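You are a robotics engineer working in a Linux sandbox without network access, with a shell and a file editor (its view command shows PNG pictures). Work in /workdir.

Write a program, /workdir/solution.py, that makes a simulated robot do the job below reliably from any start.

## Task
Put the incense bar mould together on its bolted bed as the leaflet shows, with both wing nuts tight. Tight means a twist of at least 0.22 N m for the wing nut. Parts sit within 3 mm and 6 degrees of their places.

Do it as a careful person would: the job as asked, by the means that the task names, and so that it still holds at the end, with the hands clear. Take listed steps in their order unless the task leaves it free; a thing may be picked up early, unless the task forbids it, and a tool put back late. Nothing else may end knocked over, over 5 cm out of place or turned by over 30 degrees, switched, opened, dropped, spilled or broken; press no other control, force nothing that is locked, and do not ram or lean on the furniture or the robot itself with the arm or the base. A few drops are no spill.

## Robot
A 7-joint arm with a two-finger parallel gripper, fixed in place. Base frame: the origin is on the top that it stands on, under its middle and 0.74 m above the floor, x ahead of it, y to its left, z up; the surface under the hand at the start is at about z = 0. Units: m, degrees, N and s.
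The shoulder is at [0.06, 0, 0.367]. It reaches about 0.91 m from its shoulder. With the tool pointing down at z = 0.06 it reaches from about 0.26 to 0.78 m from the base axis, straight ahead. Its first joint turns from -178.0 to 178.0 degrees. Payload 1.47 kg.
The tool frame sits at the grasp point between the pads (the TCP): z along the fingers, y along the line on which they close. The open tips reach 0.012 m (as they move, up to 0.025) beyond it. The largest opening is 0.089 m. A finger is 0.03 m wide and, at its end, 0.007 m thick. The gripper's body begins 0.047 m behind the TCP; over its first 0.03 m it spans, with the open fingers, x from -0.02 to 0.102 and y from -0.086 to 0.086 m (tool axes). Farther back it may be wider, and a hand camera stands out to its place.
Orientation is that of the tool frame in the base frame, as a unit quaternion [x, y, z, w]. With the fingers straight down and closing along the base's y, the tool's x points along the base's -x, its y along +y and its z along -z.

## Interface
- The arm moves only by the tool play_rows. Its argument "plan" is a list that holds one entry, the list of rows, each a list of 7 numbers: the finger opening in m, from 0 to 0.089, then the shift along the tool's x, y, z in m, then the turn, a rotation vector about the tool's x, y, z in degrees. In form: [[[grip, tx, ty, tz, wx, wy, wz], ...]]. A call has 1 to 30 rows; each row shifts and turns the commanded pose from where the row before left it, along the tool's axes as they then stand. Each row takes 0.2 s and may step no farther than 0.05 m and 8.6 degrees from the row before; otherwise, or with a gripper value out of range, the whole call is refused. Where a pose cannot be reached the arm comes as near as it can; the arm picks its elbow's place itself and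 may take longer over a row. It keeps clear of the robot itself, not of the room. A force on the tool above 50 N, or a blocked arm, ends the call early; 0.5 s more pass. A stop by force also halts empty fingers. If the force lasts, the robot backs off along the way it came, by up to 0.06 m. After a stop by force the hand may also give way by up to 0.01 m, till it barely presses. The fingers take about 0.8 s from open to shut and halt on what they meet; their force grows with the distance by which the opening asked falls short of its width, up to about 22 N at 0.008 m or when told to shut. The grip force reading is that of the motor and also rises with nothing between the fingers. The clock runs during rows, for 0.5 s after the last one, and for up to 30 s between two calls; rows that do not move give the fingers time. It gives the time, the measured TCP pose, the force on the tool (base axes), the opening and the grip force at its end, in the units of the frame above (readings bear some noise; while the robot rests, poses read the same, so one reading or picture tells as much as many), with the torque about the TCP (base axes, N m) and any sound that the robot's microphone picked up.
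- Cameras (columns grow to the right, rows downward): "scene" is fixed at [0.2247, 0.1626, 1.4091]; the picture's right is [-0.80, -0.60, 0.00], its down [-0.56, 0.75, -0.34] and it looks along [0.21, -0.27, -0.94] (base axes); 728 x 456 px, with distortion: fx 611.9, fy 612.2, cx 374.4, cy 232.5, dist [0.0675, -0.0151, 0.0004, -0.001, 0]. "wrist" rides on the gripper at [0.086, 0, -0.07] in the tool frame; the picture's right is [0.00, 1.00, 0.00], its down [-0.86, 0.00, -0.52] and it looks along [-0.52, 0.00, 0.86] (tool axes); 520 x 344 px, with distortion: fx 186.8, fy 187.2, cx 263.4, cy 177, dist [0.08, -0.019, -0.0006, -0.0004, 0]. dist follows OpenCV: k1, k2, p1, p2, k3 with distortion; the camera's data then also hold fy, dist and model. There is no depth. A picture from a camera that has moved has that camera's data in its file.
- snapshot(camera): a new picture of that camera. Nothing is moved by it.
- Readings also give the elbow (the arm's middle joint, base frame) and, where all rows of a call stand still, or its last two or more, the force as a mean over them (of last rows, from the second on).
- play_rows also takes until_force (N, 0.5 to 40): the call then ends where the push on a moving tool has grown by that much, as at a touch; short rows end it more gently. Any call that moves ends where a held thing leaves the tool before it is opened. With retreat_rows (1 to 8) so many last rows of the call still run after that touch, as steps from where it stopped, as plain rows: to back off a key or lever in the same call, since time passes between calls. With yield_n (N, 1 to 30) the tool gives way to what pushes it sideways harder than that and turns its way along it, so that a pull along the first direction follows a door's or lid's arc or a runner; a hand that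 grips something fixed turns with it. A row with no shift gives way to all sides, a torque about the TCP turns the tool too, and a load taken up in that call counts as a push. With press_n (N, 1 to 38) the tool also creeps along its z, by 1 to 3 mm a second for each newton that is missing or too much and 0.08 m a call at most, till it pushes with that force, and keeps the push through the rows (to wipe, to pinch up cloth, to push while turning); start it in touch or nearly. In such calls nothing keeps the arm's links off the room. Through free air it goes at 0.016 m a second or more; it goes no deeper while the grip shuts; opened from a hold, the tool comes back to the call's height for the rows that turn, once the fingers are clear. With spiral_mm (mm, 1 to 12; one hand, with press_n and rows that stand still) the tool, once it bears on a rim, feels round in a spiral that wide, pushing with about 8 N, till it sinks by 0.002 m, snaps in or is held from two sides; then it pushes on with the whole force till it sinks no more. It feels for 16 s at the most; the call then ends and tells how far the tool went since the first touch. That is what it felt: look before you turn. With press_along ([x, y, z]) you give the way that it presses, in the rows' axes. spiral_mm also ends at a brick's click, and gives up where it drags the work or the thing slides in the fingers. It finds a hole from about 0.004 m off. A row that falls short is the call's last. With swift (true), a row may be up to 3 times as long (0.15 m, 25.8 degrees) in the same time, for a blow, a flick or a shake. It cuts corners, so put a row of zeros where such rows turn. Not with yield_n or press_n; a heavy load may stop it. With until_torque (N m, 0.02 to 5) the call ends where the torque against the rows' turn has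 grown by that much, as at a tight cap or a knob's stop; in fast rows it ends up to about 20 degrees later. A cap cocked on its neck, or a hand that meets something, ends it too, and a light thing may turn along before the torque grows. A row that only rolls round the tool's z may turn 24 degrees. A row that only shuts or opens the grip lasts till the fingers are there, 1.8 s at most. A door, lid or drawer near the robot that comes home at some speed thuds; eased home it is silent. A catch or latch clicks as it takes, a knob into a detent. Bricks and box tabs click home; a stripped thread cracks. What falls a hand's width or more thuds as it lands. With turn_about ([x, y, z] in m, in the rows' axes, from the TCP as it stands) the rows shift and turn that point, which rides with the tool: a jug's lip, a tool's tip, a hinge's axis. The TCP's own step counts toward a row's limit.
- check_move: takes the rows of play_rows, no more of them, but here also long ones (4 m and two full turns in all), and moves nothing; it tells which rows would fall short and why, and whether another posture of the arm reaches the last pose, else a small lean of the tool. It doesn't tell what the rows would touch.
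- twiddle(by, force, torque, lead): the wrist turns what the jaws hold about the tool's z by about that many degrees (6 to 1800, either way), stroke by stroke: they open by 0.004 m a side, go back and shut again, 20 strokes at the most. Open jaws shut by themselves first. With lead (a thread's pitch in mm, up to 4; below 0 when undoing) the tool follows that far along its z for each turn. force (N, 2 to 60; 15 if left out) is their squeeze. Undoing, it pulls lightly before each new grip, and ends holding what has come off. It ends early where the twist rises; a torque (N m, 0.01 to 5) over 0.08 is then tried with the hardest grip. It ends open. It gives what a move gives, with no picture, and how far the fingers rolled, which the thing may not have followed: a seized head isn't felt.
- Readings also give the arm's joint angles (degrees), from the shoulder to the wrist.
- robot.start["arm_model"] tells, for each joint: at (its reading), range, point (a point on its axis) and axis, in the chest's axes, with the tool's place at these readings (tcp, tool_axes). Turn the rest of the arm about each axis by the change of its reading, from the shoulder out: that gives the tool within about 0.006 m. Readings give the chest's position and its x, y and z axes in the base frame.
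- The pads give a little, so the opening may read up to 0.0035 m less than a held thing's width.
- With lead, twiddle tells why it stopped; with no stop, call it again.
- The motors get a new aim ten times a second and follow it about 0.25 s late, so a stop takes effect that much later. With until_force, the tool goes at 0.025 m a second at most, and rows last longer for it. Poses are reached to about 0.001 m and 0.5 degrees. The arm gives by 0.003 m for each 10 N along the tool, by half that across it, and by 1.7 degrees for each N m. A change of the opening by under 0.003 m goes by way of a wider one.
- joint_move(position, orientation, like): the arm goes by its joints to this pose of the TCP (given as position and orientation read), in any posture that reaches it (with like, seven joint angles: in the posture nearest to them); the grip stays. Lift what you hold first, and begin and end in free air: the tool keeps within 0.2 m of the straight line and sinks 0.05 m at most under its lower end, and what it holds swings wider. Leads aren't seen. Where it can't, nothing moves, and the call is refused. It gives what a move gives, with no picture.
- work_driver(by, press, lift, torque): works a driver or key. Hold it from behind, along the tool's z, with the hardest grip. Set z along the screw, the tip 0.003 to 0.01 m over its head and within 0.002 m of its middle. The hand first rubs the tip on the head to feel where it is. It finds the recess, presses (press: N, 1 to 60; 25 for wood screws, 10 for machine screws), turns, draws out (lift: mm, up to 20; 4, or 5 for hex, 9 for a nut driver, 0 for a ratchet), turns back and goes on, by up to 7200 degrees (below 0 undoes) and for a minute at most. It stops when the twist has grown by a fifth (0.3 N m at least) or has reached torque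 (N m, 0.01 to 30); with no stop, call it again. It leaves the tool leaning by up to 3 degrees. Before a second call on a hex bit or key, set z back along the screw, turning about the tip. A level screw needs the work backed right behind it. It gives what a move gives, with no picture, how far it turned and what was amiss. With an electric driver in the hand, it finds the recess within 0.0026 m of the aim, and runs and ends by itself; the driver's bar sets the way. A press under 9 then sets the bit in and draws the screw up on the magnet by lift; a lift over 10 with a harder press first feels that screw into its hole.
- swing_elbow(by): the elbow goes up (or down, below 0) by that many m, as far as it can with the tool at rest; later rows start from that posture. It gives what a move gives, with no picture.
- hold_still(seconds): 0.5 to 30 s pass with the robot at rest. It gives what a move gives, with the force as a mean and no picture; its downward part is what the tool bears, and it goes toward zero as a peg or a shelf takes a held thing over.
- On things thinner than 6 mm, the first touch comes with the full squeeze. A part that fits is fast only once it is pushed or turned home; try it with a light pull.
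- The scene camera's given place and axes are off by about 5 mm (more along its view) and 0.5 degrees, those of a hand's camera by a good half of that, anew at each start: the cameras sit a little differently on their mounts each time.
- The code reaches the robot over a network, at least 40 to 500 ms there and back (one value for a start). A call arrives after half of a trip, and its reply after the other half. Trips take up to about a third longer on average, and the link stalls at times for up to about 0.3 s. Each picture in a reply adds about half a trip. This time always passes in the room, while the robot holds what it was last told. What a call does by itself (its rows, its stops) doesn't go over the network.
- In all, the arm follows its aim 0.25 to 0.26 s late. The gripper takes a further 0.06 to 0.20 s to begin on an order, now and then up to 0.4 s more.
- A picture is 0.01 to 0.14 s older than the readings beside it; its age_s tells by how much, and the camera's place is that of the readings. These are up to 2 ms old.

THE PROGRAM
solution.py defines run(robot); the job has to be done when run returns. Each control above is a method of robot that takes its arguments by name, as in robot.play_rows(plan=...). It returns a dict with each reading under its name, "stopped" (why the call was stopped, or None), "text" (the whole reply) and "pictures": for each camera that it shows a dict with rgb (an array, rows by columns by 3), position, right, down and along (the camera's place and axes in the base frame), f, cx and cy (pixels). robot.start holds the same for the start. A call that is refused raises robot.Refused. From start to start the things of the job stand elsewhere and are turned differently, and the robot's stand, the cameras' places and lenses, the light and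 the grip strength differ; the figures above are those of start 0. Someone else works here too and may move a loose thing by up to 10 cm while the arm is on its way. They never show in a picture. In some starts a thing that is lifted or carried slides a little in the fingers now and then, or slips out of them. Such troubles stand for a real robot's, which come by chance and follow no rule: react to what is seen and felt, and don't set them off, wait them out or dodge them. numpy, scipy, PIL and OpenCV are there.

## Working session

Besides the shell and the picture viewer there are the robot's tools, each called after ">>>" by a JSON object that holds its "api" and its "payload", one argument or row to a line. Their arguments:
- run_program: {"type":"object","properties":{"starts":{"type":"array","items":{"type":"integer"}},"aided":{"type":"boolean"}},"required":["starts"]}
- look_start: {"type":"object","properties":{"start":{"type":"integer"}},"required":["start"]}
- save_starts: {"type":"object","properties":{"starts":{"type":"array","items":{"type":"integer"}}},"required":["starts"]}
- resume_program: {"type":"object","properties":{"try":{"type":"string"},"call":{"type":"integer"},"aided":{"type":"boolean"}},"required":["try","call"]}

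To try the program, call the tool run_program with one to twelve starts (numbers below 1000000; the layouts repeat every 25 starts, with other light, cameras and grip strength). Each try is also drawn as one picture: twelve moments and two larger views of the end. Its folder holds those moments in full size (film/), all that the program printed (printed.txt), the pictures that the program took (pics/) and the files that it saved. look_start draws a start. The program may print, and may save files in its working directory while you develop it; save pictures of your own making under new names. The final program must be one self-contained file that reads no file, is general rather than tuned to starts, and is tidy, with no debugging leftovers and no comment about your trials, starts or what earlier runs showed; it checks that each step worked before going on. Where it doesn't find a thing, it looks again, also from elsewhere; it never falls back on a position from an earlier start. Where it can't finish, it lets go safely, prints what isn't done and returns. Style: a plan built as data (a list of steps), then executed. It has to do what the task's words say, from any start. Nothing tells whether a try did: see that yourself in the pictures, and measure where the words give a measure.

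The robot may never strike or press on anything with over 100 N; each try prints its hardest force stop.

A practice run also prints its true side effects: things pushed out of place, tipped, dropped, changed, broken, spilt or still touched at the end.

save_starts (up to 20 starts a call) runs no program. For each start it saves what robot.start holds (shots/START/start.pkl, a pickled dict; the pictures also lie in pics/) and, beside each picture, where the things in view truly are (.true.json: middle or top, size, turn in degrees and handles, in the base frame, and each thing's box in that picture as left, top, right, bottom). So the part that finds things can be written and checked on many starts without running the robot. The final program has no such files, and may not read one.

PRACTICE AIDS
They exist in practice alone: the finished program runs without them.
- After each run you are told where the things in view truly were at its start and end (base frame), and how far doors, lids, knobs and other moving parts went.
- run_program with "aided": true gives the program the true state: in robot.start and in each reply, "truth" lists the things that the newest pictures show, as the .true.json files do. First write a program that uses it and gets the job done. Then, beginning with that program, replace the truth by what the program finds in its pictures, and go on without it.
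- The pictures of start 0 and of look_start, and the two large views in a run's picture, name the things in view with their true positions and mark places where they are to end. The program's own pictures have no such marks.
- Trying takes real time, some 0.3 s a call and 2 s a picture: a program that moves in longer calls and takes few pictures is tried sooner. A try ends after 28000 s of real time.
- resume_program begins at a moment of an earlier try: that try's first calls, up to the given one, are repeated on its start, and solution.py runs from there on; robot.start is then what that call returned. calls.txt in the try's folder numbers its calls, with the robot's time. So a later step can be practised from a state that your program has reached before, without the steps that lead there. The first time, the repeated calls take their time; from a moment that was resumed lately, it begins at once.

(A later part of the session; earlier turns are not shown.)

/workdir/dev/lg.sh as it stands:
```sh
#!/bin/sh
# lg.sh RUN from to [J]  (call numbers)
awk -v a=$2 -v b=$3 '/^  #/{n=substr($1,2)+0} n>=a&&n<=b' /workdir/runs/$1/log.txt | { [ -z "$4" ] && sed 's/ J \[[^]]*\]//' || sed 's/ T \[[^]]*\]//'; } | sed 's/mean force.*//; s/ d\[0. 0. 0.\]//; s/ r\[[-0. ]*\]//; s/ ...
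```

>>> {"api": "run_program", "payload": {
  "starts": [26,29,30,32,34,36,38,43],
  "aided": true
}}

```text
start 26: the program ran to its end; ended at 1402 s after 690 calls; force stops 0; side effects: none; picture: runs/021_start26/film.png
truly, at the start (base frame, m): mould liner middle [0.096, -0.406, 0.017], turned 178.0 degrees; end comb middle [0.304, -0.105, 0.015], turned 61.0 degrees; end comb middle [0.135, -0.282, 0.015], turned 128.0 degrees; mould wall middle [0.595, -0.133, 0.023], turned 175.0 degrees; mould wall middle [0.592, -0.164, 0.023], turned 175.0 degrees; mould wall middle [0.59, -0.195, 0.023], turned 175.0 degrees; mould wall middle [0.587, -0.226, 0.023], turned 175.0 degrees; rammer middle [0.584, -0.264, 0.032], turned 175.0 degrees; rammer middle [0.581, -0.304, 0.032], turned 175.0 degrees; rammer middle [0.578, -0.344, 0.032], turned 175.0 degrees; press bar middle [0.042, -0.22, 0.006], turned 172.0 degrees; wing nut middle [0.338, -0.426, 0.011], turned -174.0 degrees; wing nut middle [0.321, -0.388, 0.011], turned -179.0 degrees; mould leaflet middle [0.335, -0.584, 0.133], turned 180.0 degrees
truly, at the end (base frame, m): mould liner middle [0.336, -0.27, 0.015], turned 180.0 degrees; end comb middle [0.24, -0.27, 0.033], turned -180.0 degrees; end comb middle [0.43, -0.269, 0.033], turned 0.0 degrees; mould wall middle [0.335, -0.296, 0.033], turned 180.0 degrees; mould wall middle [0.335, -0.261, 0.033], turned -180.0 degrees; mould wall middle [0.334, -0.243, 0.033], turned -180.0 degrees; mould wall middle [0.334, -0.278, 0.033], turned -180.0 degrees; rammer middle [0.334, -0.251, 0.042], turned -180.0 degrees; rammer middle [0.334, -0.27, 0.042], turned -180.0 degrees; rammer middle [0.335, -0.288, 0.042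], turned -180.0 degrees; press bar middle [0.335, -0.271, 0.082], turned -180.0 degrees; wing nut middle [0.335, -0.214, 0.099], turned -159.0 degrees; wing nut middle [0.335, -0.326, 0.099], turned -175.0 degrees; mould leaflet middle [0.335, -0.584, 0.133], turned 180.0 degrees; liner rest middle [0.096, -0.406, 0.007], turned 178.0 degrees; parts rack middle [0.586, -0.239, 0.009], turned 175.0 degrees
truly, parts that move: brown mailer right inner wall turns from 90 (shut) to 0 (open) degrees: -0 at the start, -0 to -0 on the way, -0 at the end; brown mailer right wall top turns from 90 (shut) to 0 (open) degrees: -0 at the start, -0 to -0 on the way, -0 at the end

start 29: the program ran to its end; ended at 965 s after 555 calls; force stops 0; side effects: none; picture: runs/021_start29/film.png
truly, at the start (base frame, m): mould liner middle [0.223, -0.394, 0.017], turned -168.0 degrees; end comb middle [0.478, -0.403, 0.015], turned -11.0 degrees; end comb middle [0.551, -0.126, 0.015], turned -15.0 degrees; mould wall middle [0.715, -0.133, 0.023], turned -173.0 degrees; mould wall middle [0.719, -0.164, 0.023], turned -173.0 degrees; mould wall middle [0.723, -0.195, 0.023], turned -173.0 degrees; mould wall middle [0.727, -0.225, 0.023], turned -173.0 degrees; rammer middle [0.732, -0.263, 0.032], turned -173.0 degrees; rammer middle [0.737, -0.303, 0.032], turned -173.0 degrees; rammer middle [0.743, -0.342, 0.032], turned -173.0 degrees; press bar middle [0.212, -0.156, 0.006], turned -175.0 degrees; wing nut middle [0.457, -0.148, 0.011], turned -19.0 degrees; wing nut middle [0.433, -0.064, 0.011], turned 99.0 degrees
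truly, at the end (base frame, m): mould liner middle [0.485, -0.27, 0.015], turned 0.0 degrees; end comb middle [0.58, -0.27, 0.033], turned -1.0 degrees; end comb middle [0.39, -0.27, 0.033], turned -180.0 degrees; mould wall middle [0.485, -0.279, 0.033], turned 180.0 degrees; mould wall middle [0.484, -0.261, 0.033], turned -180.0 degrees; mould wall middle [0.484, -0.243, 0.033], turned -180.0 degrees; mould wall middle [0.484, -0.296, 0.033], turned 0.0 degrees; rammer middle [0.485, -0.288, 0.042], turned 180.0 degrees; rammer middle [0.484, -0.252, 0.042], turned -180.0 degrees; rammer middle [0.485, -0.27, 0.042], turned 180.0 degrees; press bar middle [0.484, -0.27, 0.082], turned -180.0 degrees; wing nut middle [0.485, -0.326, 0.099], turned 19.0 degrees; wing nut middle [0.485, -0.214, 0.099], turned 30.0 degrees; mould leaflet middle [0.485, -0.584, 0.133], turned 180.0 degrees; parts rack middle [0.729, -0.237, 0.009], turned -173.0 degrees; liner rest middle [0.223, -0.394, 0.007], turned -168.0 degrees
truly, parts that move: brown mailer right inner wall turns from 90 (shut) to 0 (open) degrees: -0 at the start, -0 to -0 on the way, -0 at the end; brown mailer right wall top turns from 90 (shut) to 0 (open) degrees: -0 at the start, -0 to -0 on the way, -0 at the end

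start 30: the program ran to its end; ended at 917 s after 474 calls; force stops 0; side effects: none; picture: runs/021_start30/film.png
truly, at the start (base frame, m): mould liner middle [0.165, -0.375, 0.017], turned 180.0 degrees; end comb middle [0.449, -0.101, 0.015], turned 69.0 degrees; end comb middle [0.221, -0.138, 0.015], turned 179.0 degrees; mould wall middle [0.635, -0.075, 0.023], turned 176.0 degrees; mould wall middle [0.633, -0.106, 0.023], turned 176.0 degrees; mould wall middle [0.631, -0.137, 0.023], turned 176.0 degrees; mould wall middle [0.629, -0.168, 0.023], turned 176.0 degrees; rammer middle [0.626, -0.206, 0.032], turned 176.0 degrees; rammer middle [0.624, -0.246, 0.032], turned 176.0 degrees; rammer middle [0.621, -0.286, 0.032], turned 176.0 degrees; press bar middle [0.064, -0.259, 0.006], turned -154.0 degrees; wing nut middle [0.36, -0.069, 0.011], turned 148.0 degrees; wing nut middle [0.54, -0.359, 0.011], turned 153.0 degrees; mould leaflet middle [0.385, -0.534, 0.133], turned 180.0 degrees; parts rack middle [0.628, -0.18, 0.009], turned 176.0 degrees
truly, at the end (base frame, m): mould liner middle [0.386, -0.22, 0.015], turned -180.0 degrees; end comb middle [0.48, -0.22, 0.033], turned 0.0 degrees; end comb middle [0.29, -0.22, 0.033], turned -180.0 degrees; mould wall middle [0.385, -0.246, 0.033], turned 180.0 degrees; mould wall middle [0.384, -0.193, 0.033], turned 180.0 degrees; mould wall middle [0.385, -0.211, 0.033], turned 180.0 degrees; mould wall middle [0.386, -0.229, 0.033], turned 180.0 degrees; rammer middle [0.386, -0.238, 0.042], turned 180.0 degrees; rammer middle [0.386, -0.202, 0.042], turned 180.0 degrees; rammer middle [0.384, -0.22, 0.042], turned 180.0 degrees; press bar middle [0.385, -0.221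, 0.082], turned -180.0 degrees; wing nut middle [0.385, -0.164, 0.099], turned -146.0 degrees; wing nut middle [0.385, -0.276, 0.099], turned -159.0 degrees; mould leaflet middle [0.385, -0.534, 0.133], turned 180.0 degrees; liner rest middle [0.165, -0.375, 0.007], turned 180.0 degrees; parts rack middle [0.628, -0.18, 0.009], turned 176.0 degrees
truly, parts that move: brown mailer right inner wall turns from 90 (shut) to 0 (open) degrees: -0 at the start, -0 to -0 on the way, -0 at the end; brown mailer right wall top turns from 90 (shut) to 0 (open) degrees: -0 at the start, -0 to -0 on the way, -0 at the end

start 32: the program ran to its end; ended at 1083 s after 576 calls; force stops 0; side effects: none; picture: runs/021_start32/film.png
truly, at the start (base frame, m): mould liner middle [0.065, -0.425, 0.017], turned 180.0 degrees; end comb middle [0.075, -0.336, 0.015], turned -154.0 degrees; end comb middle [0.22, -0.08, 0.015], turned 157.0 degrees; mould wall middle [0.575, -0.234, 0.023], turned 180.0 degrees; mould wall middle [0.575, -0.265, 0.023], turned 180.0 degrees; mould wall middle [0.575, -0.296, 0.023], turned 180.0 degrees; mould wall middle [0.575, -0.327, 0.023], turned 180.0 degrees; rammer middle [0.575, -0.365, 0.032], turned 180.0 degrees; rammer middle [0.575, -0.405, 0.032], turned 180.0 degrees; rammer middle [0.575, -0.445, 0.032], turned 180.0 degrees; press bar middle [-0.034, -0.207, 0.006], turned 153.0 degrees; wing nut middle [-0.001, -0.511, 0.011], turned 81.0 degrees; wing nut middle [0.253, -0.391, 0.011], turned -103.0 degrees; mould leaflet middle [0.285, -0.584, 0.133], turned 180.0 degrees
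truly, at the end (base frame, m): mould liner middle [0.285, -0.271, 0.015], turned 180.0 degrees; end comb middle [0.38, -0.269, 0.033], turned 0.0 degrees; end comb middle [0.19, -0.269, 0.033], turned -180.0 degrees; mould wall middle [0.285, -0.279, 0.033], turned 180.0 degrees; mould wall middle [0.285, -0.261, 0.033], turned -180.0 degrees; mould wall middle [0.284, -0.243, 0.033], turned -180.0 degrees; mould wall middle [0.285, -0.296, 0.033], turned -180.0 degrees; rammer middle [0.284, -0.288, 0.042], turned 180.0 degrees; rammer middle [0.284, -0.252, 0.042], turned -180.0 degrees; rammer middle [0.284, -0.27, 0.042], turned 180.0 degrees; press bar middle [0.285, -0.271, 0.082], turned -180.0 degrees; wing nut middle [0.285, -0.326, 0.099], turned -176.0 degrees; wing nut middle [0.285, -0.214, 0.099], turned 12.0 degrees; mould leaflet middle [0.285, -0.584, 0.133], turned 180.0 degrees; liner rest middle [0.065, -0.425, 0.007], turned 180.0 degrees; parts rack middle [0.575, -0.339, 0.009], turned 180.0 degrees
truly, parts that move: brown mailer right inner wall turns from 90 (shut) to 0 (open) degrees: -0 at the start, -0 to -0 on the way, -0 at the end

start 34: the program ran to its end; ended at 1939 s after 932 calls; force stops 2, the hardest at 54 N; side effects: none; picture: runs/021_start34/film.png
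truly, at the start (base frame, m): mould liner middle [0.417, -0.184, 0.017], turned -135.0 degrees; end comb middle [0.334, 0.16, 0.015], turned -131.0 degrees; end comb middle [0.32, -0.032, 0.015], turned -104.0 degrees; mould wall middle [0.537, 0.361, 0.023], turned -133.0 degrees; mould wall middle [0.56, 0.34, 0.023], turned -133.0 degrees; mould wall middle [0.583, 0.319, 0.023], turned -133.0 degrees; mould wall middle [0.606, 0.298, 0.023], turned -133.0 degrees; rammer middle [0.573, 0.0, 0.024], turned 59.0 degrees; rammer middle [0.663, 0.246, 0.032], turned -133.0 degrees; rammer middle [0.693, 0.218, 0.032], turned -133.0 degrees; press bar middle [0.245, -0.127, 0.006], turned -141.0 degrees; wing nut middle [0.387, -0.121, 0.011], turned -80.0 degrees; wing nut middle [0.275, 0.039, 0.011], turned -56.0 degrees; parts rack middle [0.615, 0.29, 0.009], turned -133.0 degrees; mould leaflet middle [0.681, -0.135, 0.133], turned -136.0 degrees; liner rest middle [0.417, -0.184, 0.007], turned -135.0 degrees
truly, at the end (base frame, m): mould liner middle [0.463, 0.082, 0.015], turned 45.0 degrees; end comb middle [0.396, 0.013, 0.033], turned -135.0 degrees; end comb middle [0.53, 0.148, 0.033], turned 47.0 degrees; mould wall middle [0.483, 0.063, 0.033], turned -135.0 degrees; mould wall middle [0.457, 0.088, 0.033], turned -135.0 degrees; mould wall middle [0.47, 0.075, 0.033], turned -135.0 degrees; mould wall middle [0.444, 0.099, 0.033], turned -135.0 degrees; rammer middle [0.476, 0.069, 0.042], turned 45.0 degrees; rammer middle [0.663, 0.245, 0.032], turned -133.0 degrees; rammer middle [0.409, 0.275, 0.024], turned -100.0 degrees; press bar middle [0.245, -0.127, 0.006], turned -141.0 degrees; wing nut middle [0.387, -0.121, 0.011], turned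 -80.0 degrees; wing nut middle [0.275, 0.039, 0.011], turned -56.0 degrees; parts rack middle [0.615, 0.29, 0.009], turned -133.0 degrees
truly, parts that move: brown mailer right inner wall turns from 90 (shut) to 0 (open) degrees: -0 at the start, -0 to -0 on the way, -0 at the end; brown mailer right wall top turns from 90 (shut) to 0 (open) degrees: -0 at the start, -0 to -0 on the way, -0 at the end
Stopped, since there were too many setbacks. Not done: the rammers between the walls; the press bar on the studs; the wing nuts, tight.

start 36: the program ran to its end; ended at 1712 s after 847 calls; force stops 1, the hardest at 50 N; side effects: none; picture: runs/021_start36/film.png
truly, at the start (base frame, m): mould liner middle [0.364, -0.151, 0.017], turned -133.0 degrees; end comb middle [0.243, 0.049, 0.015], turned -145.0 degrees; end comb middle [0.225, -0.006, 0.015], turned -132.0 degrees; mould wall middle [0.548, 0.386, 0.023], turned -148.0 degrees; mould wall middle [0.565, 0.36, 0.023], turned -148.0 degrees; mould wall middle [0.581, 0.333, 0.023], turned -148.0 degrees; mould wall middle [0.598, 0.307, 0.023], turned -148.0 degrees; rammer middle [0.309, 0.227, 0.024], turned -101.0 degrees; rammer middle [0.539, 0.033, 0.024], turned -110.0 degrees; rammer middle [0.66, 0.207, 0.032], turned -148.0 degrees; press bar middle [0.204, -0.095, 0.006], turned -120.0 degrees; wing nut middle [0.29, -0.013, 0.011], turned 126.0 degrees; wing nut middle [0.325, -0.091, 0.011], turned 77.0 degrees
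truly, at the end (base frame, m): mould liner middle [0.427, 0.117, 0.015], turned -135.0 degrees; end comb middle [0.36, 0.049, 0.033], turned -135.0 degrees; end comb middle [0.495, 0.184, 0.033], turned 45.0 degrees; mould wall middle [0.408, 0.135, 0.033], turned -135.0 degrees; mould wall middle [0.446, 0.098, 0.033], turned -135.0 degrees; mould wall middle [0.434, 0.111, 0.033], turned -135.0 degrees; mould wall middle [0.422, 0.124, 0.033], turned -135.0 degrees; rammer middle [0.441, 0.104, 0.042], turned -135.0 degrees; rammer middle [0.415, 0.129, 0.042], turned 45.0 degrees; rammer middle [0.427, 0.116, 0.042], turned -135.0 degrees; press bar middle [0.428, 0.118, 0.082], turned -135.0 degrees; wing nut middle [0.467, 0.077, 0.099], turned -110.0 degrees; wing nut middle [0.388, 0.156, 0.099], turned -96.0 degrees; mould leaflet middle [0.6, -0.136, 0.133], turned -134.0 degrees; liner rest middle [0.364, -0.151, 0.007], turned -133.0 degrees; parts rack middle [0.604, 0.297, 0.009], turned -148.0 degrees
truly, parts that move: brown mailer right inner wall turns from 90 (shut) to 0 (open) degrees: -0 at the start, -0 to -0 on the way, -0 at the end; brown mailer right wall top turns from 90 (shut) to 0 (open) degrees: -0 at the start, -0 to -0 on the way, -0 at the end

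start 38: the program ran to its end; ended at 1386 s after 650 calls; force stops 0; side effects: none; picture: runs/021_start38/film.png
truly, at the start (base frame, m): mould liner middle [0.147, -0.414, 0.017], turned 179.0 degrees; end comb middle [0.37, -0.12, 0.015], turned -56.0 degrees; mould wall middle [0.606, -0.11, 0.023], turned 169.0 degrees; mould wall middle [0.6, -0.14, 0.023], turned 169.0 degrees; mould wall middle [0.594, -0.171, 0.023], turned 169.0 degrees; mould wall middle [0.588, -0.201, 0.023], turned 169.0 degrees; rammer middle [0.452, -0.121, 0.024], turned 106.0 degrees; rammer middle [0.66, -0.464, 0.024], turned -157.0 degrees; rammer middle [0.355, -0.384, 0.024], turned 173.0 degrees; wing nut middle [0.162, -0.326, 0.011], turned -82.0 degrees; wing nut middle [0.356, -0.443, 0.011], turned -131.0 degrees; parts rack middle [0.586, -0.213, 0.009], turned 169.0 degrees; rose incense pack middle [0.782, -0.4, 0.008], turned 179.0 degrees; mould leaflet middle [0.335, -0.584, 0.133], turned 180.0 degrees; brown mailer right inner wall middle [0.839, -0.245, 0.002], turned to -0.0 degrees (shut 90.0, open 0.0)
truly, at the end (base frame, m): mould liner middle [0.336, -0.27, 0.015], turned 0.0 degrees; end comb middle [0.24, -0.27, 0.033], turned -180.0 degrees; end comb middle [0.43, -0.269, 0.033], turned 0.0 degrees; mould wall middle [0.335, -0.296, 0.033], turned 180.0 degrees; mould wall middle [0.334, -0.243, 0.033], turned -180.0 degrees; mould wall middle [0.335, -0.261, 0.033], turned -180.0 degrees; mould wall middle [0.335, -0.279, 0.033], turned -180.0 degrees; rammer middle [0.335, -0.288, 0.042], turned 180.0 degrees; rammer middle [0.335, -0.27, 0.042], turned -180.0 degrees; rammer middle [0.334, -0.252, 0.042], turned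 180.0 degrees; press bar middle [0.336, -0.27, 0.082], turned -180.0 degrees; wing nut middle [0.335, -0.214, 0.099], turned 20.0 degrees; wing nut middle [0.335, -0.326, 0.099], turned -171.0 degrees; mould leaflet middle [0.335, -0.584, 0.133], turned 180.0 degrees; liner rest middle [0.147, -0.414, 0.007], turned 179.0 degrees; parts rack middle [0.586, -0.213, 0.009], turned 169.0 degrees
truly, parts that move: brown mailer right inner wall turns from 90 (shut) to 0 (open) degrees: -0 at the start, -0 to -0 on the way, -0 at the end; brown mailer right wall top turns from 90 (shut) to 0 (open) degrees: -0 at the start, -0 to -0 on the way, -0 at the end; brown mailer right outer wall turns from 90 (shut) to 0 (open) degrees: -0 at the start, -0 to -0 on the way, -0 at the end; brown mailer right front ear turns from 90 (shut) to 0 (open) degrees: -0 at the start, -0 to -0 on the way, -0 at the end; brown mailer right lid wing turns from 90 (shut) to 0 (open) degrees: 0 at the start, 0 to 0 on the way, 0 at the end

start 43: the program ran to its end; ended at 1200 s after 561 calls; force stops 0; side effects: none; picture: runs/021_start43/film.png
truly, at the start (base frame, m): mould liner middle [0.177, -0.418, 0.017], turned -172.0 degrees; end comb middle [0.353, -0.085, 0.015], turned -88.0 degrees; end comb middle [0.473, -0.124, 0.015], turned -156.0 degrees; mould wall middle [0.685, -0.16, 0.023], turned 178.0 degrees; mould wall middle [0.683, -0.191, 0.023], turned 178.0 degrees; mould wall middle [0.682, -0.222, 0.023], turned 178.0 degrees; mould wall middle [0.681, -0.253, 0.023], turned 178.0 degrees; rammer middle [0.679, -0.291, 0.032], turned 178.0 degrees; rammer middle [0.494, -0.381, 0.024], turned 170.0 degrees; rammer middle [0.676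, -0.371, 0.032], turned 178.0 degrees; press bar middle [0.174, -0.262, 0.006], turned -174.0 degrees; wing nut middle [0.348, -0.395, 0.011], turned -141.0 degrees; wing nut middle [0.245, -0.241, 0.011], turned 36.0 degrees; mould leaflet middle [0.435, -0.584, 0.133], turned 180.0 degrees
truly, at the end (base frame, m): mould liner middle [0.435, -0.27, 0.015], turned 180.0 degrees; end comb middle [0.53, -0.27, 0.033], turned 0.0 degrees; end comb middle [0.34, -0.27, 0.033], turned -180.0 degrees; mould wall middle [0.435, -0.26, 0.033], turned 180.0 degrees; mould wall middle [0.434, -0.296, 0.033], turned -180.0 degrees; mould wall middle [0.435, -0.279, 0.033], turned -180.0 degrees; mould wall middle [0.434, -0.244, 0.033], turned -180.0 degrees; rammer middle [0.436, -0.252, 0.042], turned -180.0 degrees; rammer middle [0.434, -0.288, 0.042], turned -180.0 degrees; rammer middle [0.435, -0.27, 0.042], turned -180.0 degrees; press bar middle [0.436, -0.27, 0.082], turned -180.0 degrees; wing nut middle [0.435, -0.214, 0.099], turned -152.0 degrees; wing nut middle [0.435, -0.326, 0.099], turned 18.0 degrees; mould leaflet middle [0.435, -0.584, 0.133], turned 180.0 degrees; parts rack middle [0.68, -0.265, 0.009], turned 178.0 degrees; liner rest middle [0.177, -0.418, 0.007], turned -172.0 degrees
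truly, parts that move: brown mailer right inner wall turns from 90 (shut) to 0 (open) degrees: -0 at the start, -0 to -0 on the way, -0 at the end; brown mailer right wall top turns from 90 (shut) to 0 (open) degrees: -0 at the start, -0 to -0 on the way, -0 at the end
```

```bash
cd /workdir; python dev/sm.py 021; grep -c 'left the tool' runs/021*/log.txt
```

```text
021_start26 done 6 t 1402 calls 690 maxJ3 38 J5 42 Fmax (6, 272) 
     #9 the hand did not get there (stopped in row 6: the arm was blocked (arm near the robot's body); the co lowerF#142 lowerF#153 enterF#184 lowerF#195 lowerF#207 
     #208 the wall does not go in. [t0] 
     #234 the part has slipped in the fingers or out of them. [t0] lowerF#442 rel [t0] 
     #604 the part has slipped in the fingers or out of them. [t0]
021_start29 done 6 t 965 calls 555 maxJ3 64 J5 60 Fmax (6, 536) 
     #365 the wing nut is not where it was. [t0]
021_start30 done 6 t 917 calls 474 maxJ3 22 J5 48 Fmax (6, 374) enterF#166
021_start32 done 6 t 1083 calls 576 maxJ3 48 J5 39 Fmax (7, 436) rel [t0] lowerF#169 lowerF#180
021_start34 done 3 t 1939 calls 932 maxJ3 58 J5 50 Fmax (48, 482) 
     #169 the part has slipped in the fingers or out of them. [t0] 
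     #190 the part has slipped in the fingers or out of them. [t0] 
     #281 the rammer does not sit in its place. [t0 ERR24#289] rel enterF#309 enterF#314 
     #350 the rammer does not go in. [t0] lowerF#386 lowerF#394 
     #395 the rammer does not go in. [t0] lowerF#431 
     #432 the rammer does not go in. [t0] enterF#465 enterF#474 
     #500 the hand met something. [t0] enterF#535 enterF#540 [t0] enterF#605 enterF#611 [t0] enterF#676 lowerF#686 enterF#693 [t0] [t0] 
     #793 the hand met something. [t0] [t0] 
     #924 Stopped, since there were too many setbacks. Not done: the rammers between the walls; the press bar on the stu
021_start36 done 6 t 1712 calls 847 maxJ3 110 J5 176 Fmax (7, 626) 
     #63 the part has slipped in the fingers or out of them. [t90] rel 
     #86 the hand did not get there (out of reach). [t0] lowerF#188 lowerF#199 
     #263 the wall does not go in. [t0] 
     #478 the part has slipped in the fingers or out of them. [t95] rel [t90] rel [t0] 
     #681 the wing nut is not where it was. [t90] rel [t90] rel [t0] 
     #746 the wing nut is not where it was. [t0]
021_start38 done 6 t 1386 calls 650 maxJ3 62 J5 121 Fmax (7, 147) lowerF#172 
     #199 the part has slipped in the fingers or out of them. [t90] rel top 
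     #225 the part has slipped in the fingers or out of them. [t90] rel top [?] 
     #282 the part has slipped in the fingers or out of them. [t180] lowerF#315 [t70] rel [t0]
021_start43 done 6 t 1199 calls 561 maxJ3 68 J5 53 Fmax (6, 461) enterF#105 enterF#236 lowerF#314 enterF#352 enterF#359
runs/021_start26/log.txt:2
runs/021_start29/log.txt:0
runs/021_start30/log.txt:0
runs/021_start32/log.txt:0
runs/021_start34/log.txt:2
runs/021_start36/log.txt:2
runs/021_start38/log.txt:4
runs/021_start43/log.txt:0
```

```bash
cd /workdir && dev/lg.sh 021_start34 255 350 | cut -c1-150 | grep -v -e '^choose' -e 'drop None' -e '^relay' -e 'relay False'
```

```text
 #255 t533 n4 d[-0. -0.1 40.2] r[ 0. 0. -0.1] p [573.6 -1.1 77.4] F [0.0, -0.3, -0.3] T [-0.03, -0.01, 0.02] w24.6
 fit check_place rammer [256] m0.76 s0.84 moved [0.8 0.1 0. ] [-0. 0. 0.]
 fit check_place rammer [256] m0.75 s0.84 moved [-0.2 0.1 0. ] [-0. 0. 0.]
 #257 t535 n2 d[ 1.2 -1.9 -0. ] p [572.8 1.8 77.7] F [0.1, -0.6, -0.1] T [-0.01, 0.01, -0.03] w24.6
 #258 t536 n2 d[-0.9 0.5 0. ] p [572.3 0.8 77.8] F [0.5, 1.0, 0.1] T [0.01, 0.02, -0.01] w24.6
 #259 t538 n7 d[-0. 0. 18.] UF5 p [573.7 0.5 59.6] F [-0.3, 0.5, -0.5] T [0.01, -0.06, -0.03] w24.6
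 #260 t539 n2 d[-0.5 -0.9 -0. ] p [571.7 0.2 59.5] F [-0.1, -0.1, -0.9] T [0.0, 0.0, -0.01] w24.6
 #261 t540 n2 d[0.5 0.9 0. ] p [573.2 0.6 59.3] F [0.3, -0.2, -0.2] T [0.01, 0.0, -0.01] w24.6
 #262 t542 n2 p [573.1 0.6 59.3] F [0.5, -0.1, -0.2] T [0.0, 0.06, 0.01] w12.4 
 #263 t544 n4 d[ -0. 0. -18.] UF15 p [572.3 0.7 77.3] F [0.7, 0.7, -1.0] T [0.02, 0.01, -0.01] w12.4
insert rammer
 #264 t548 n18 d[ -3.7 -117.2 -47.7] r[-0. 0. 14.1] p [475.6 68.5 124.7] F [0.4, 0.2, -0.8] T [0.01, 0.01, 0.04] w12.4
 fit check_hold rammer [265] m0.86 s0.76 moved [-0.3 0. 1.6] [-0. 0.2 0.1]
 check_hold TRUE-belief [ 0.2 0.7 -1.7] tilt 0 (belief 0.3)
enter rammer
 #266 t551 n2 d[-1.8 0.2 7.5] r[0.2 5. 0.1] p [474.5 67.2 117.2] F [1.3, 0.4, 0.4] T [-0.01, 0.0, 0.0] w12.4
 fit check_hold rammer [267] m0.89 s0.76 moved [-0.3 0.1 1.6] [-0. 0.2 0. ]
 check_hold TRUE-belief [ 0.1 0.5 -1.5] tilt 5 (belief 4.8)
 #268 t557 n10 d[-0.8 0. 9.4] UF3 p [474.7 67.3 108.5] F [0.0, 0.4, -0.6] T [0.0, -0.02, 0.01] w12.4
 #269 t558 n5 d[-4.1 -0.1 -0.8] r[0. 0.3 0.2] UF5 p [471.6 63.6 108.7] F [0.7, 0.1, -1.3] T [0.02, 0.02, 0.03] w12.4
 #270 t561 n11 d[ 6.2 -0.5 7.1] r[-0.1 -5.3 -0.3] {'until_torque': 0.15} p [475.9 68.1 101.9] F [-1.1, 0.5, -0.4] T [-0.01, -0.04, 0.01] w12.4
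 -> enter True
lower rammer
 #271 t563 n5 d[0. 0. 9.] UF5 p [476.6 68.3 93.6] F [0.2, 0.7, -0.7] T [0.0, 0.03, 0.01] w12.4
 #272 t565 n5 d[0. 0. 9.] UF5 p [477. 68.4 84.2] F [0.2, 0.3, -0.2] T [0.0, -0.03, 0.01] w12.4
 #273 t566 n4 d[-0. -0. 7.3] UF5 p [476.4 68.2 77.3] F [0.9, 0.0, -0.2] T [-0.05, 0.04, 0.02] w12.4
 -> lower True
let_go rammer
 #274 t568 n2 p [476.3 68.2 77.2] F [0.0, 0.0, -0.4] T [0.04, 0.02, 0.0] w24.3 
check_seat rammer
 #275 t569 n3 d[ -0. -0. -25.] p [476.5 68.6 102.4] F [0.1, -0.2, -0.6] T [-0.01, -0.04, 0.03] w24.3
 #277 t572 n6 d[ -0. -0.1 -50. ] p [476.5 69.4 151.9] F [0.2, 0.5, 0.1] T [0.03, -0.02, 0.01] w24.3
 fit check_seat rammer [276, 278] m0.83 s0.64 moved [-0.9 -1.1 -0.5] [-0.9 0. 0. ]
feels_seated rammer
 #279 t574 n5 d[-0.5 -0.2 34.8] p [475.7 68.3 116.8] F [0.7, -0.3, -0.1] T [0.01, -0.04, 0.0] w0.2 
 #280 t577 n11 d[ 0.1 0. 30. ] UF5 p [476.4 68.2 89.5] F [-0.6, -0.9, 3.8] T [0.01, 0.01, -0.01] w0.2
 #281 t578 n2 d[ -0. -0. -30.] p [475.9 68.3 117.2] F [-0.4, -0.1, -0.2] T [0.01, -0.01, 0.0] w0.2
PRINT #281 Setback: the rammer does not sit in its place.
regroup
 #282 t581 n4 d[ 0. 0. -40.] UF15 p [475.3 68.6 158.1] F [0.3, 0.2, 0.2] T [0.04, 0.02, 0.01] w0.2
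 #283 t583 n6 d[ -0.8 -0.6 -172.2] p [473.5 68. 330.2] F [0.3, -0.8, -0.6] T [-0.01, 0.02, -0.01] w0.2
 #284 t584 join n1 p [474.5 68.1 330. ] F [0.3, -0.8, 0.2] T [0.01, 0.01, 0.0] w0.2
 #285 t586 n5 d[ 3.4 1.1 115. ] r[ 0.2 -3.1 0.2] p [475.2 70.6 215. ] F [-0.2, 0.2, 0.5] T [0.0, -0.01, 0.03] w0.2
 #287 t590 n15 d[-56.2 -48.7 18.2] r[-11.5 17.7 80.4] p [399.2 54.5 183. ] F [-0.6, -0.8, -0.3] T [0.01, -0.01, 0.04] w0.2
 #289 t595 n15 d[ 60.6 -45.3 -15.8] r[-11. -17.5 80.6] p [476.7 66. 215.5] F [-0.2, 0.7, 0.2] T [-0.02, 0.03, 0.0] w0.2
recover rammer [476. 67. 20.] [286, 288, 290] True m0.81 cpu 17 [ -0. -19. 40.] up [ 0. -0. -1.] TRUE-belief [ -0.1 -1.5 -24.1] tilt 0 (belief 179.5)
 drop 0.0 cpu 0.4
grip rammer
 at [694. 219. 8.] grasp [ 0. 0. 59.5] [180. 0. 0.] w13+12 lean 0 span/roll [597. -29.]
 #291 t627 n5 d[ -3.9 2. -114.3] r[-0.2 2.8 -0. ] p [474.3 67.1 329.6] F [-0.5, 0.0, 0.2] T [0.01, 0.0, 0.03] w24.9
 #292 t630 join n1 p [457.2 137. 330.2] F [-0.6, -0.1, -0.2] T [0.01, -0.01, 0.0] w24.9
 #293 t633 n11 d[220. 120.7 203.9] r[-0.2 0.2 0.1] p [695.6 219.3 127.4] F [1.3, 0.8, 0.3] T [-0.01, -0.01, 0.0] w24.9
 fit check_place rammer [294] m0.84 s0.86 moved [-1.3 -0.2 0. ] [-0. 0. -0.3]
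 fit check_place rammer [294] m0.84 s0.86 moved [ 0.7 -0.2 0. ] [-0. 0. -0.3]
 #295 t635 n4 d[-2.5 -1.2 41.2] r[ 0. -0.3 0.3] p [692.9 218.2 85.6] F [0.4, -0.3, -0.1] T [-0.01, -0.02, 0.0] w24.9
 fit check_place rammer [296] m0.74 s0.84 moved [-0.3 -0.2 0. ] [-0. 0. -0.1]
 fit check_place rammer [296] m0.74 s0.84 moved [-0.3 -0.2 0. ] [-0. 0. -0.1]
 #297 t638 n7 d[-0. -0. 18.] UF5 p [691.8 218.1 67.4] F [-0.3, 0.7, -0.3] T [0.01, -0.02, 0.02] w24.9
 #298 t639 n2 d[ 0.7 0.7 -0. ] p [693.4 218.4 67.7] F [0.7, -0.4, -0.1] T [0.01, -0.01, 0.01] w24.9
 #299 t641 n2 p [693.3 218.3 67.6] F [0.4, -0.8, 0.1] T [-0.01, -0.02, -0.06] w12.5 
 #300 t642 n4 d[ -0.1 0.1 -18. ] UF15 p [693.1 218. 84.8] F [-0.5, -0.4, 0.7] T [0.01, -0.03, 0.03] w12.5
insert rammer
 #301 t648 n22 d[-257.7 -51.3 -39.6] r[0.1 0.1 2.4] p [475.2 69. 124.9] F [0.5, -0.2, 0.1] T [0.02, 0.0, -0.01] w12.5
 fit check_hold rammer [302] m0.86 s0.82 moved [-0.1 0. 1. ] [ 0. 0.5 -0. ]
 check_hold TRUE-belief [ 0.2 0.7 -0.7] tilt 1 (belief 0.4)
enter rammer
 #303 t651 n2 d[-2.7 0.8 6.5] r[-0.1 5.3 -0.1] p [476.9 68.4 123.2] F [-1.0, 1.8, 10.6] T [-0.02, 0.18, -0.05] w12.5
 fit check_hold rammer [304] m0.86 s0.77 moved [-3.3 0.2 3. ] [0. 5. 0.]
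 check_hold TRUE-belief [ 0.8 0.8 -1.9] tilt 1 (belief 0.6)
 #305 t654 n2 d[-4.9 -1.4 6.6] r[0. 4.5 0. ] p [475.8 66.6 121.2] F [-1.3, 2.4, 17.8] T [0.18, 0.1, -0.03] w12.5
 #306 t655 n2 d[-3. -2.2 4.5] r[ 0. -0.5 -0. ] p [475.3 66.4 119.5] F [-0.8, 2.8, 24.8] T [0.08, 0.13, -0.03] w12.5
 #307 t657 n2 d[-1.9 -1.5 2.7] r[ 0.5 -0.5 0.5] p [475.3 66.1 119.3] F [1.3, 2.0, 27.9] T [-0.02, 0.08, -0.01] w12.5
 #308 t658 n2 d[-1.9 -1.4 2.7] p [471.1 65.1 111.9] F [1.8, 1.7, 19.4] T [0.0, -0.07, -0.01] w12.5
 #309 t659 n5 d[-0.8 -0. 4.7] UF3 p [471. 64.9 112.2] F [-0.8, 0.0, 1.8] T [-0.02, 0.07, 0.02] w12.5 stopped in row 3: TOUCH
 -> enter False
 #310 t660 n2 d[ 0.8 0. -4.8] p [470.6 64.8 116.2] F [0.0, -0.2, -0.4] T [-0.01, -0.02, 0.03] w12.5
 fit check_hold rammer [311] m0.61 s0.76 moved [-0.1 -0. 3.5] [-0. -0.3 -0.2]
 check_hold TRUE-belief [1.6 0.7 9. ] tilt 0 (belief 10.2)
enter rammer
 #312 t664 n2 d[5.4 1. 1.1] r[ 0.4 -5.2 -0.3] p [475.5 67.9 116. ] F [-1.2, -0.7, -0.5] T [0.03, 0.02, -0.01] w12.5
 fit check_hold rammer [313] m0.64 s0.76 moved [-0.1 -0.1 3.4] [-0.1 -0.2 -0.1]
 check_hold TRUE-belief [2.1 0.4 8.4] tilt 5 (belief 5.2)
 #314 t667 n9 d[-0.7 0. 8.8] UF3 p [475.8 67.9 113.8] F [-0.2, 0.2, -0.2] T [0.01, 0.01, 0.02] w12.5 stopped in row 5: TOUCH
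 -> enter False
 #315 t669 n2 d[ 0.3 -0. -3.3] p [475.7 68. 117.1] F [-0.2, 0.2, -1.1] T [-0.01, -0.03, 0.0] w12.5
 fit check_hold rammer [316] m0.64 s0.76 moved [-0.1 -0.1 3.5] [-0.1 -0.2 -0.1]
 check_hold TRUE-belief [2.1 0.3 8.4] tilt 5 (belief 5.1)
enter rammer
 #317 t672 n2 d[-2.2 -0.3 0.9] r[-0.2 -0.1 0.1] p [474. 66.6 115.9] F [-0.3, -0.9, -0.8] T [0.02, -0.03, 0.02] w12.5
 fit check_hold rammer [318] m0.64 s0.76 moved [-0.2 -0.1 3.5] [-0. -0.2 -0.1]
 check_hold TRUE-belief [2. 0.4 8.9] tilt 5 (belief 4.8)
 #319 t675 n2 d[ 0.7 -0.7 0.1] p [473.3 67.7 115.7] F [-0.3, -0.4, -0.5] T [-0.01, 0.03, -0.02] w12.5
 #320 t677 n10 d[-0.7 -0. 9. ] UF3 p [474. 67.9 114. ] F [-0.5, -1.1, -0.1] T [0.02, 0.01, 0.01] w12.5 stopped in row 5: TOUCH
 -> enter False
 #321 t678 n2 d[ 0.2 0. -2.6] p [473.8 67.8 116. ] F [0.7, 0.1, -0.4] T [0.0, 0.02, 0.0] w12.5
 fit check_hold rammer [322] m0.63 s0.79 moved [-0.2 0.1 3.5] [ 0. -0.2 -0.4]
 check_hold TRUE-belief [2.2 0.4 8.1] tilt 5 (belief 4.9)
enter rammer
 #323 t682 n2 d[0.2 0.2 0.4] r[ 0.1 0.1 -0.2] p [473.9 67.8 116. ] F [0.3, -0.1, -0.4] T [0.0, -0.01, -0.01] w12.5
 fit check_hold rammer [324] m0.65 s0.79 moved [-0.3 0.1 3.7] [ 0. 0.1 -0.3]
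 check_hold TRUE-belief [2. 0.5 7.9] tilt 5 (belief 4.6)
 #325 t685 n2 d[ 0. -0. 0.] r[ 0. 0.5 -0. ] p [473.8 67.7 115.9] F [0.0, 0.8, 0.1] T [0.01, 0.04, 0.01] w12.5
 #326 t687 n10 d[-0.8 -0. 9.2] UF3 p [473.9 67.7 113.7] F [0.0, -0.1, 0.9] T [-0.03, 0.0, 0.02] w12.5 stopped in row 6: TOUCH
 -> enter False
 #327 t688 n2 d[ 0.3 -0. -3.1] p [473.9 67.9 116.7] F [-0.1, 0.4, -0.3] T [0.02, 0.01, 0.01] w12.5
 fit check_hold rammer [328] m0.64 s0.79 moved [-0.3 0.1 3.7] [ 0. 0.1 -0.3]
 check_hold TRUE-belief [1.8 0.8 8.5] tilt 5 (belief 5.1)
enter rammer
 #329 t692 n2 d[-0.1 1.7 1. ] r[-0. -0.1 -0.1] p [475.9 66.8 115.6] F [-0.4, -0.5, -0.4] T [0.04, -0.01, 0.0] w12.5
 fit check_hold rammer [330] m0.64 s0.76 moved [-0.1 -0.1 3.5] [-0.1 -0.1 -0.1]
 check_hold TRUE-belief [2.2 0.6 8.7] tilt 5 (belief 5.3)
 #331 t695 n2 d[-0.7 -0.7 -0.1] p [474.3 66.5 115.4] F [0.7, -0.5, -0.4] T [0.01, 0.01, -0.04] w12.5
 #332 t697 n9 d[-0.7 -0. 8.2] UF3 p [474.6 66.3 113.7] F [-0.6, 0.1, 0.6] T [0.04, 0.01, 0.0] w12.5 stopped in row 5: TOUCH
 -> enter False
 #333 t698 n2 d[ 0.3 -0. -3.5] p [474.5 66.2 116.9] F [-0.3, 0.1, -0.3] T [0.04, -0.02, 0.02] w12.5
 fit check_hold rammer [334] m0.63 s0.76 moved [-0.1 -0.1 3.5] [-0.1 -0.2 -0.1]
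 check_hold TRUE-belief [1.8 0.3 8.3] tilt 5 (belief 5.3)
enter rammer
 #335 t702 n2 d[ 2.6 -0.8 1.4] r[ 0. -0.3 0.1] p [476.5 68.8 116. ] F [0.1, -0.1, 0.4] T [-0.02, -0.02, 0.01] w12.5
 fit check_hold rammer [336] m0.64 s0.76 moved [-0.1 -0.1 3.4] [-0.1 -0.2 -0.1]
 check_hold TRUE-belief [1.7 1.2 8.8] tilt 5 (belief 5.4)
 #337 t705 n2 r[-0. -0.5 0. ] p [476.3 68.8 115.7] F [-0.5, -0.1, -0.9] T [0.03, 0.02, 0.01] w12.5
 #338 t706 n2 d[-0.7 -0.7 -0.1] r[-0. 0.5 0. ] p [474.7 68.5 115.3] F [0.2, 0.2, -0.1] T [-0.02, 0.01, -0.01] w12.5
 #339 t707 n2 d[1.4 0. 0.1] p [475.8 70.3 116.3] F [0.7, -0.3, -1.0] T [-0.01, -0.02, -0.01] w12.5
 #340 t708 n2 d[-0.7 0.7 -0.1] p [475.3 69.4 116. ] F [0.5, -1.7, -1.0] T [0.01, 0.0, -0.03] w12.5
 #341 t710 n10 d[-0.7 -0. 9. ] UF3 p [476. 68.9 113.8] F [0.4, 1.1, 0.6] T [0.04, -0.03, -0.06] w12.5 stopped in row 5: TOUCH
 -> enter False
 #342 t711 n2 d[ 0.3 0. -3.3] p [475.2 68.9 116.8] F [-1.4, -0.8, -0.3] T [-0.02, 0.01, -0.01] w12.5
 fit check_hold rammer [343] m0.62 s0.75 moved [-0. -0.1 3.4] [-0.1 -0.3 -0.1]
 check_hold TRUE-belief [1.6 1.1 8.7] tilt 5 (belief 5.2)
enter rammer
 #344 t715 n2 d[-3.7 0.4 0.5] r[ 0.1 -0.2 0.1] p [473.6 66.6 115.8] F [0.5, -0.4, 0.0] T [0.07, -0.01, 0.01] w12.5
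 fit check_hold rammer [345] m0.64 s0.76 moved [-0.1 -0.1 3.3] [-0.1 -0.3 -0.1]
 check_hold TRUE-belief [2. 0.2 8.9] tilt 5 (belief 5.2)
 #346 t720 n2 d[-0.7 -0.7 -0.1] p [472.2 66.2 115.7] F [0.2, 0.6, 0.3] T [-0.02, -0.01, -0.03] w12.5
 #347 t721 n2 d[0.7 0.7 0.1] p [474. 66.3 116.8] F [0.1, -0.2, -0.7] T [0.01, 0.02, -0.02] w12.5
 #348 t722 n2 d[-0.7 -0.7 -0.1] p [472.3 66. 116.1] F [-0.1, -0.1, -0.3] T [-0.01, 0.01, 0.05] w12.5
 #349 t724 n9 d[-0.7 -0. 8.8] UF3 p [472.7 66. 114.2] F [-0.2, 1.0, -0.4] T [0.01, 0.03, -0.01] w12.5 stopped in row 4: TOUCH
 -> enter False
 #350 t725 n2 d[ 0.2 0. -3. ] p [472. 66. 116.5] F [0.3, 0.3, 0.1] T [0.0, -0.02, 0.01] w12.5
 fit check_hold rammer [351] m0.62 s0.82 moved [-0.3 0. 3.7] [ 0. 0.1 -0.2]
 check_hold TRUE-belief [1.5 0.6 8.5] tilt 5 (belief 4.8)
PRINT #351 Setback: the rammer does not go in.
regroup
```

```bash
cd /workdir && dev/lg.sh 021_start26 1 10 J | cut -c1-200; dev/lg.sh 021_start26 122 156 | cut -c1-150 | grep -v -e '^choose' -e 'drop None' -e '^relay' -e 'relay False'; grep -h 'check_seat TRUE' runs/021_start26/log.txt | head -5
```

```text
 #1 t1 n1 p [ 172.8 -423. 381.1] F [0.0, 0.3, 0.4] w88.6 J [-78 -8 3 116 0 71 104] 
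 #2 t4 join n1 p [ 387.6 -118.7 388.4] F [0.2, 0.2, -0.6] w88.6 J [-20 -40 0 146 0 57 0]
 #3 t5 n2 d[0.4 0.5 0.1] r[-0. -0.2 0.1] p [ 388.4 -119.9 388.5] F [-0.2, -0.4, -0.5] w88.6 J [-20 -39 0 146 0 57 0]
 #5 t8 n6 d[-51.4 141.3 56.9] r[-6.9 -0.4 23.2] p [ 288. -224.9 321.1] F [0.2, 0.2, -0.6] w88.6 J [-36 -44 -8 159 -8 49 6]
 #7 t12 n4 d[99. 0.4 9.3] r[ 0.1 -15.7 -0. ] p [ 361.9 -295.1 329.4] F [-0.2, 0.0, -0.5] w88.6 J [-32 -9 -11 127 -2 62 2]
 #8 t14 join n1 p [ 97.9 -418.3 329.6] F [0.1, -1.0, -0.1] w88.6 J [-81 -9 -4 126 -1 63 0]
 #9 t16 n6 d[-160. 0.3 1.9] r[-0. 6.8 0. ] p [ 85. -272.7 321.1] F [0.3, -1.1, -0.3] w88.6 J [-87 -47 2 157 2 63 -2] stopped in row 6: the arm was blocked (arm near the robot's body)
PRINT #9 Setback: the hand did not get there (stopped in row 6: the arm was blocked (arm near the robot's body)
regroup
 #10 t17 n4 d[ 0. -0. -40.] UF15 p [ 84.9 -272.7 322.4] F [-1.0, 0.5, 0.5] w88.6 J [-87 -47 2 157 2 63 -2] stopped in row 1: the arm was blocked (arm near the robot's body)
 #122 t256 n4 d[-0.9 0.1 42.1] p [ 585.3 -226.3 66.1] F [0.1, 0.1, 0.0] T [-0.01, 0.01, 0.02] w13.6 
 fit check_place wall [123] m0.98 s1.00 moved [0.2 0.2 0. ] [-0. -0. 0.]
 fit check_place wall [123] m0.98 s1.00 moved [0.2 0.2 0. ] [-0. -0. 0.]
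 #124 t258 n2 d[ 2. -0.2 -2. ] p [ 587.4 -226.2 68. ] F [0.3, 0.2, -0.9] T [0.0, 0.0, -0.02] w13.6 
 #125 t260 n6 d[ 0. 0. 17.8] UF5 p [ 588.3 -226.6 50. ] F [0.1, 0.7, -0.5] T [0.0, 0.0, 0.02] w13.6 
 #126 t261 n2 d[-1. 0.1 0. ] p [ 586.6 -226.6 49.2] F [-0.3, 0.2, 0.0] T [0.02, -0.02, -0.03] w13.6 
 #127 t262 n2 d[ 1. -0.1 0. ] p [ 588.1 -226.3 49.4] F [0.1, -0.4, -0.7] T [-0.03, -0.01, 0.0] w13.6 
 #128 t263 n2 d[-1. 0.1 0. ] p [ 587.1 -225.8 49.3] F [0.0, 0.4, -0.4] T [-0.01, 0.0, 0.0] w13.6 
 #129 t264 n2 d[0.1 1. 0. ] p [ 587.6 -227.3 49.2] F [-0.3, -1.2, -0.3] T [0.02, -0.02, -0.04] w13.6 
 #130 t266 n2 p [ 587.5 -227. 49.1] F [0.1, 0.4, 0.1] T [-0.01, 0.0, 0.0] w4.1 
 #131 t267 n4 d[ -0. -0. -18.] UF15 p [ 586.2 -227.8 67. ] F [0.1, 0.0, -1.2] T [0.01, 0.05, 0.0] w4.1 
insert wall
 #132 t273 n23 d[-247.7 61.2 -38.3] r[-0. -0.1 -4.5] p [ 335.2 -278. 107. ] F [0.4, 0.1, -1.0] T [0.0, -0.03, -0.01] w4.1 
 fit check_hold wall [133] m0.76 s0.79 moved [-0. 0.4 -0.2] [-0. -0.4 -0.1]
 check_hold TRUE-belief [ 0.7 -0.3 0.9] tilt 0 (belief 0.9)
enter wall
 #134 t277 n2 d[-2. 0.4 6.5] r[0.2 5.8 0.1] p [ 333.7 -278.4 99.7] F [-0.2, 0.2, -0.7] T [0.0, 0.0, -0.03] w4.1 
 fit check_hold wall [135] m0.74 s0.79 moved [ 0. 0.4 -0.2] [-0. -0.3 -0. ]
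 check_hold TRUE-belief [ 0.4 -0.3 0.2] tilt 5 (belief 5.1)
 #136 t282 n9 d[-0.8 0. 8.9] UF3 p [ 333.9 -278.8 91.5] F [-0.4, -1.6, -0.4] T [-0.03, -0.02, 0.0] w4.1 
 #137 t284 n5 d[-4.2 -0.4 -0.1] r[-0. -0.2 0.2] UF5 p [ 330.1 -278.9 90.4] F [0.5, 0.1, -0.6] T [0.03, -0.01, -0.02] w4.1 
 #138 t287 n11 d[ 3.8 -0.5 7.1] r[-0. -5.2 -0.3] {'until_torque': 0.15} p [ 333.6 -278.8 83.9] F [0.1, 0.4, -0.2] T [0.0, 0.0, 0.02] w4.1 
 -> enter True
lower wall
 #139 t289 n5 d[-0. -0. 9.] UF5 p [ 334. -278.3 75.7] F [-0.6, 0.6, -1.0] T [0.03, 0.02, 0.0] w4.1 
 #140 t291 n5 d[-0. -0. 9.] UF5 p [ 334.3 -278.3 65.7] F [0.8, 0.0, -0.1] T [0.02, 0.02, 0.01] w4.1 
 #141 t292 n4 d[-0. -0. 7.] UF5 p [ 334.3 -278.5 63.3] F [-0.9, 1.2, 0.9] T [-0.1, 0.0, -0.05] w4.1 stopped in row 4: TOUCH
 #142 t294 n3 d[-0. -0. 4.6] UF5 p [ 334.3 -278.5 63.4] F [0.1, 0.6, 0.4] T [-0.08, -0.02, 0.01] w4.1 stopped in row 3: TOUCH
 -> lower False
 #143 t295 n4 d[ 0.1 0.1 -30. ] p [ 334.2 -278.7 92.7] F [0.1, 0.2, -1.2] T [-0.04, 0.05, 0.01] w4.1 
 fit check_hold wall [144] m0.80 s0.79 moved [-0. 0.4 -0.2] [-0. -0.4 -0. ]
 check_hold TRUE-belief [0.6 0.2 0.7] tilt 0 (belief 0.4)
enter wall
 #145 t299 n2 d[-1.7 -0.2 -7.3] r[-0. 5.3 -0.1] p [ 332.7 -277.9 99.3] F [-0.6, 1.3, -0.6] T [0.04, -0.01, -0.03] w4.1 
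 fit check_hold wall [146] m0.74 s0.79 moved [-0. 0.4 -0.2] [-0. -0.3 -0. ]
 check_hold TRUE-belief [ 0.4 -0.2 0.2] tilt 5 (belief 5.1)
 #147 t303 n8 d[-0.7 0. 7.9] UF3 p [ 331.7 -278.8 92.1] F [-0.6, 0.1, -0.4] T [0.0, 0.01, 0.03] w4.1 
 #148 t305 n4 d[-3. -0.4 0. ] r[-0.4 -0.2 0. ] UF5 p [ 329.9 -277.8 91.9] F [1.2, -0.6, -0.8] T [-0.03, -0.03, -0.02] w4.1 
 #149 t308 n10 d[3. 0.6 7.9] r[ 0.1 -4.8 0.1] {'until_torque': 0.15} p [ 332.8 -278.7 84.2] F [2.6, 1.0, 0.5] T [0.06, -0.03, -0.11] w4.1 
 -> enter True
lower wall
 #150 t310 n5 d[-0.1 -0. 9. ] UF5 p [ 333.1 -278.3 74.5] F [0.0, 0.6, 0.0] T [-0.02, 0.01, -0.01] w4.1 
 #151 t311 n5 d[-0.1 -0. 9. ] UF5 p [ 333.5 -279. 66.4] F [2.0, 2.9, 0.3] T [0.02, 0.04, -0.1] w4.1 
 #152 t313 n4 d[-0.1 -0. 7.2] UF5 p [ 333. -278.7 63.2] F [2.1, -0.5, 0.1] T [-0.01, -0.04, 0.02] w4.1 stopped in row 4: TOUCH
 #153 t315 n3 d[-0. -0. 4.2] UF5 p [ 333.1 -278.6 63.1] F [1.0, 1.1, 0.0] T [-0.12, -0.09, -0.03] w4.1 stopped in row 3: TOUCH
 -> lower False
 #154 t316 n5 d[ 0.3 0.2 -30.6] p [ 333.2 -279.1 94.2] F [-0.2, -0.3, -0.9] T [-0.03, 0.03, 0.01] w4.1 
 fit check_hold wall [155] m0.80 s0.79 moved [-0. 0.4 -0.2] [-0. -0.4 -0. ]
 check_hold TRUE-belief [ 0.2 -0.4 0. ] tilt 1 (belief 0.4)
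enter wall
 #156 t319 n2 d[ 0.9 -0.6 -5.7] r[0.3 5. 0.1] p [ 333.8 -278.7 100.1] F [-0.6, 0.6, -0.9] T [0.02, 0.01, 0.01] w4.1 
 fit check_hold wall [157] m0.75 s0.79 moved [-0. 0.4 -0.2] [-0. -0.3 -0. ]
 check_hold TRUE-belief [-0.3 0.2 0.1] tilt 5 (belief 5.0)
    check_seat TRUE-belief [ 0.1 -0.5  0.2] tilt 0 (belief 0.2)
    check_seat TRUE-belief [-1.1  0.8  0.7] tilt 0 (belief 0.6)
    check_seat TRUE-belief [ 0.8 -0.6 -0.1] tilt 0 (belief 0.8)
    check_seat TRUE-belief [ 0.7 -0.1 -0.1] tilt 0 (belief 0.1)
    check_seat TRUE-belief [ 0.1 -0.2 -0. ] tilt 0 (belief 0.2)
```

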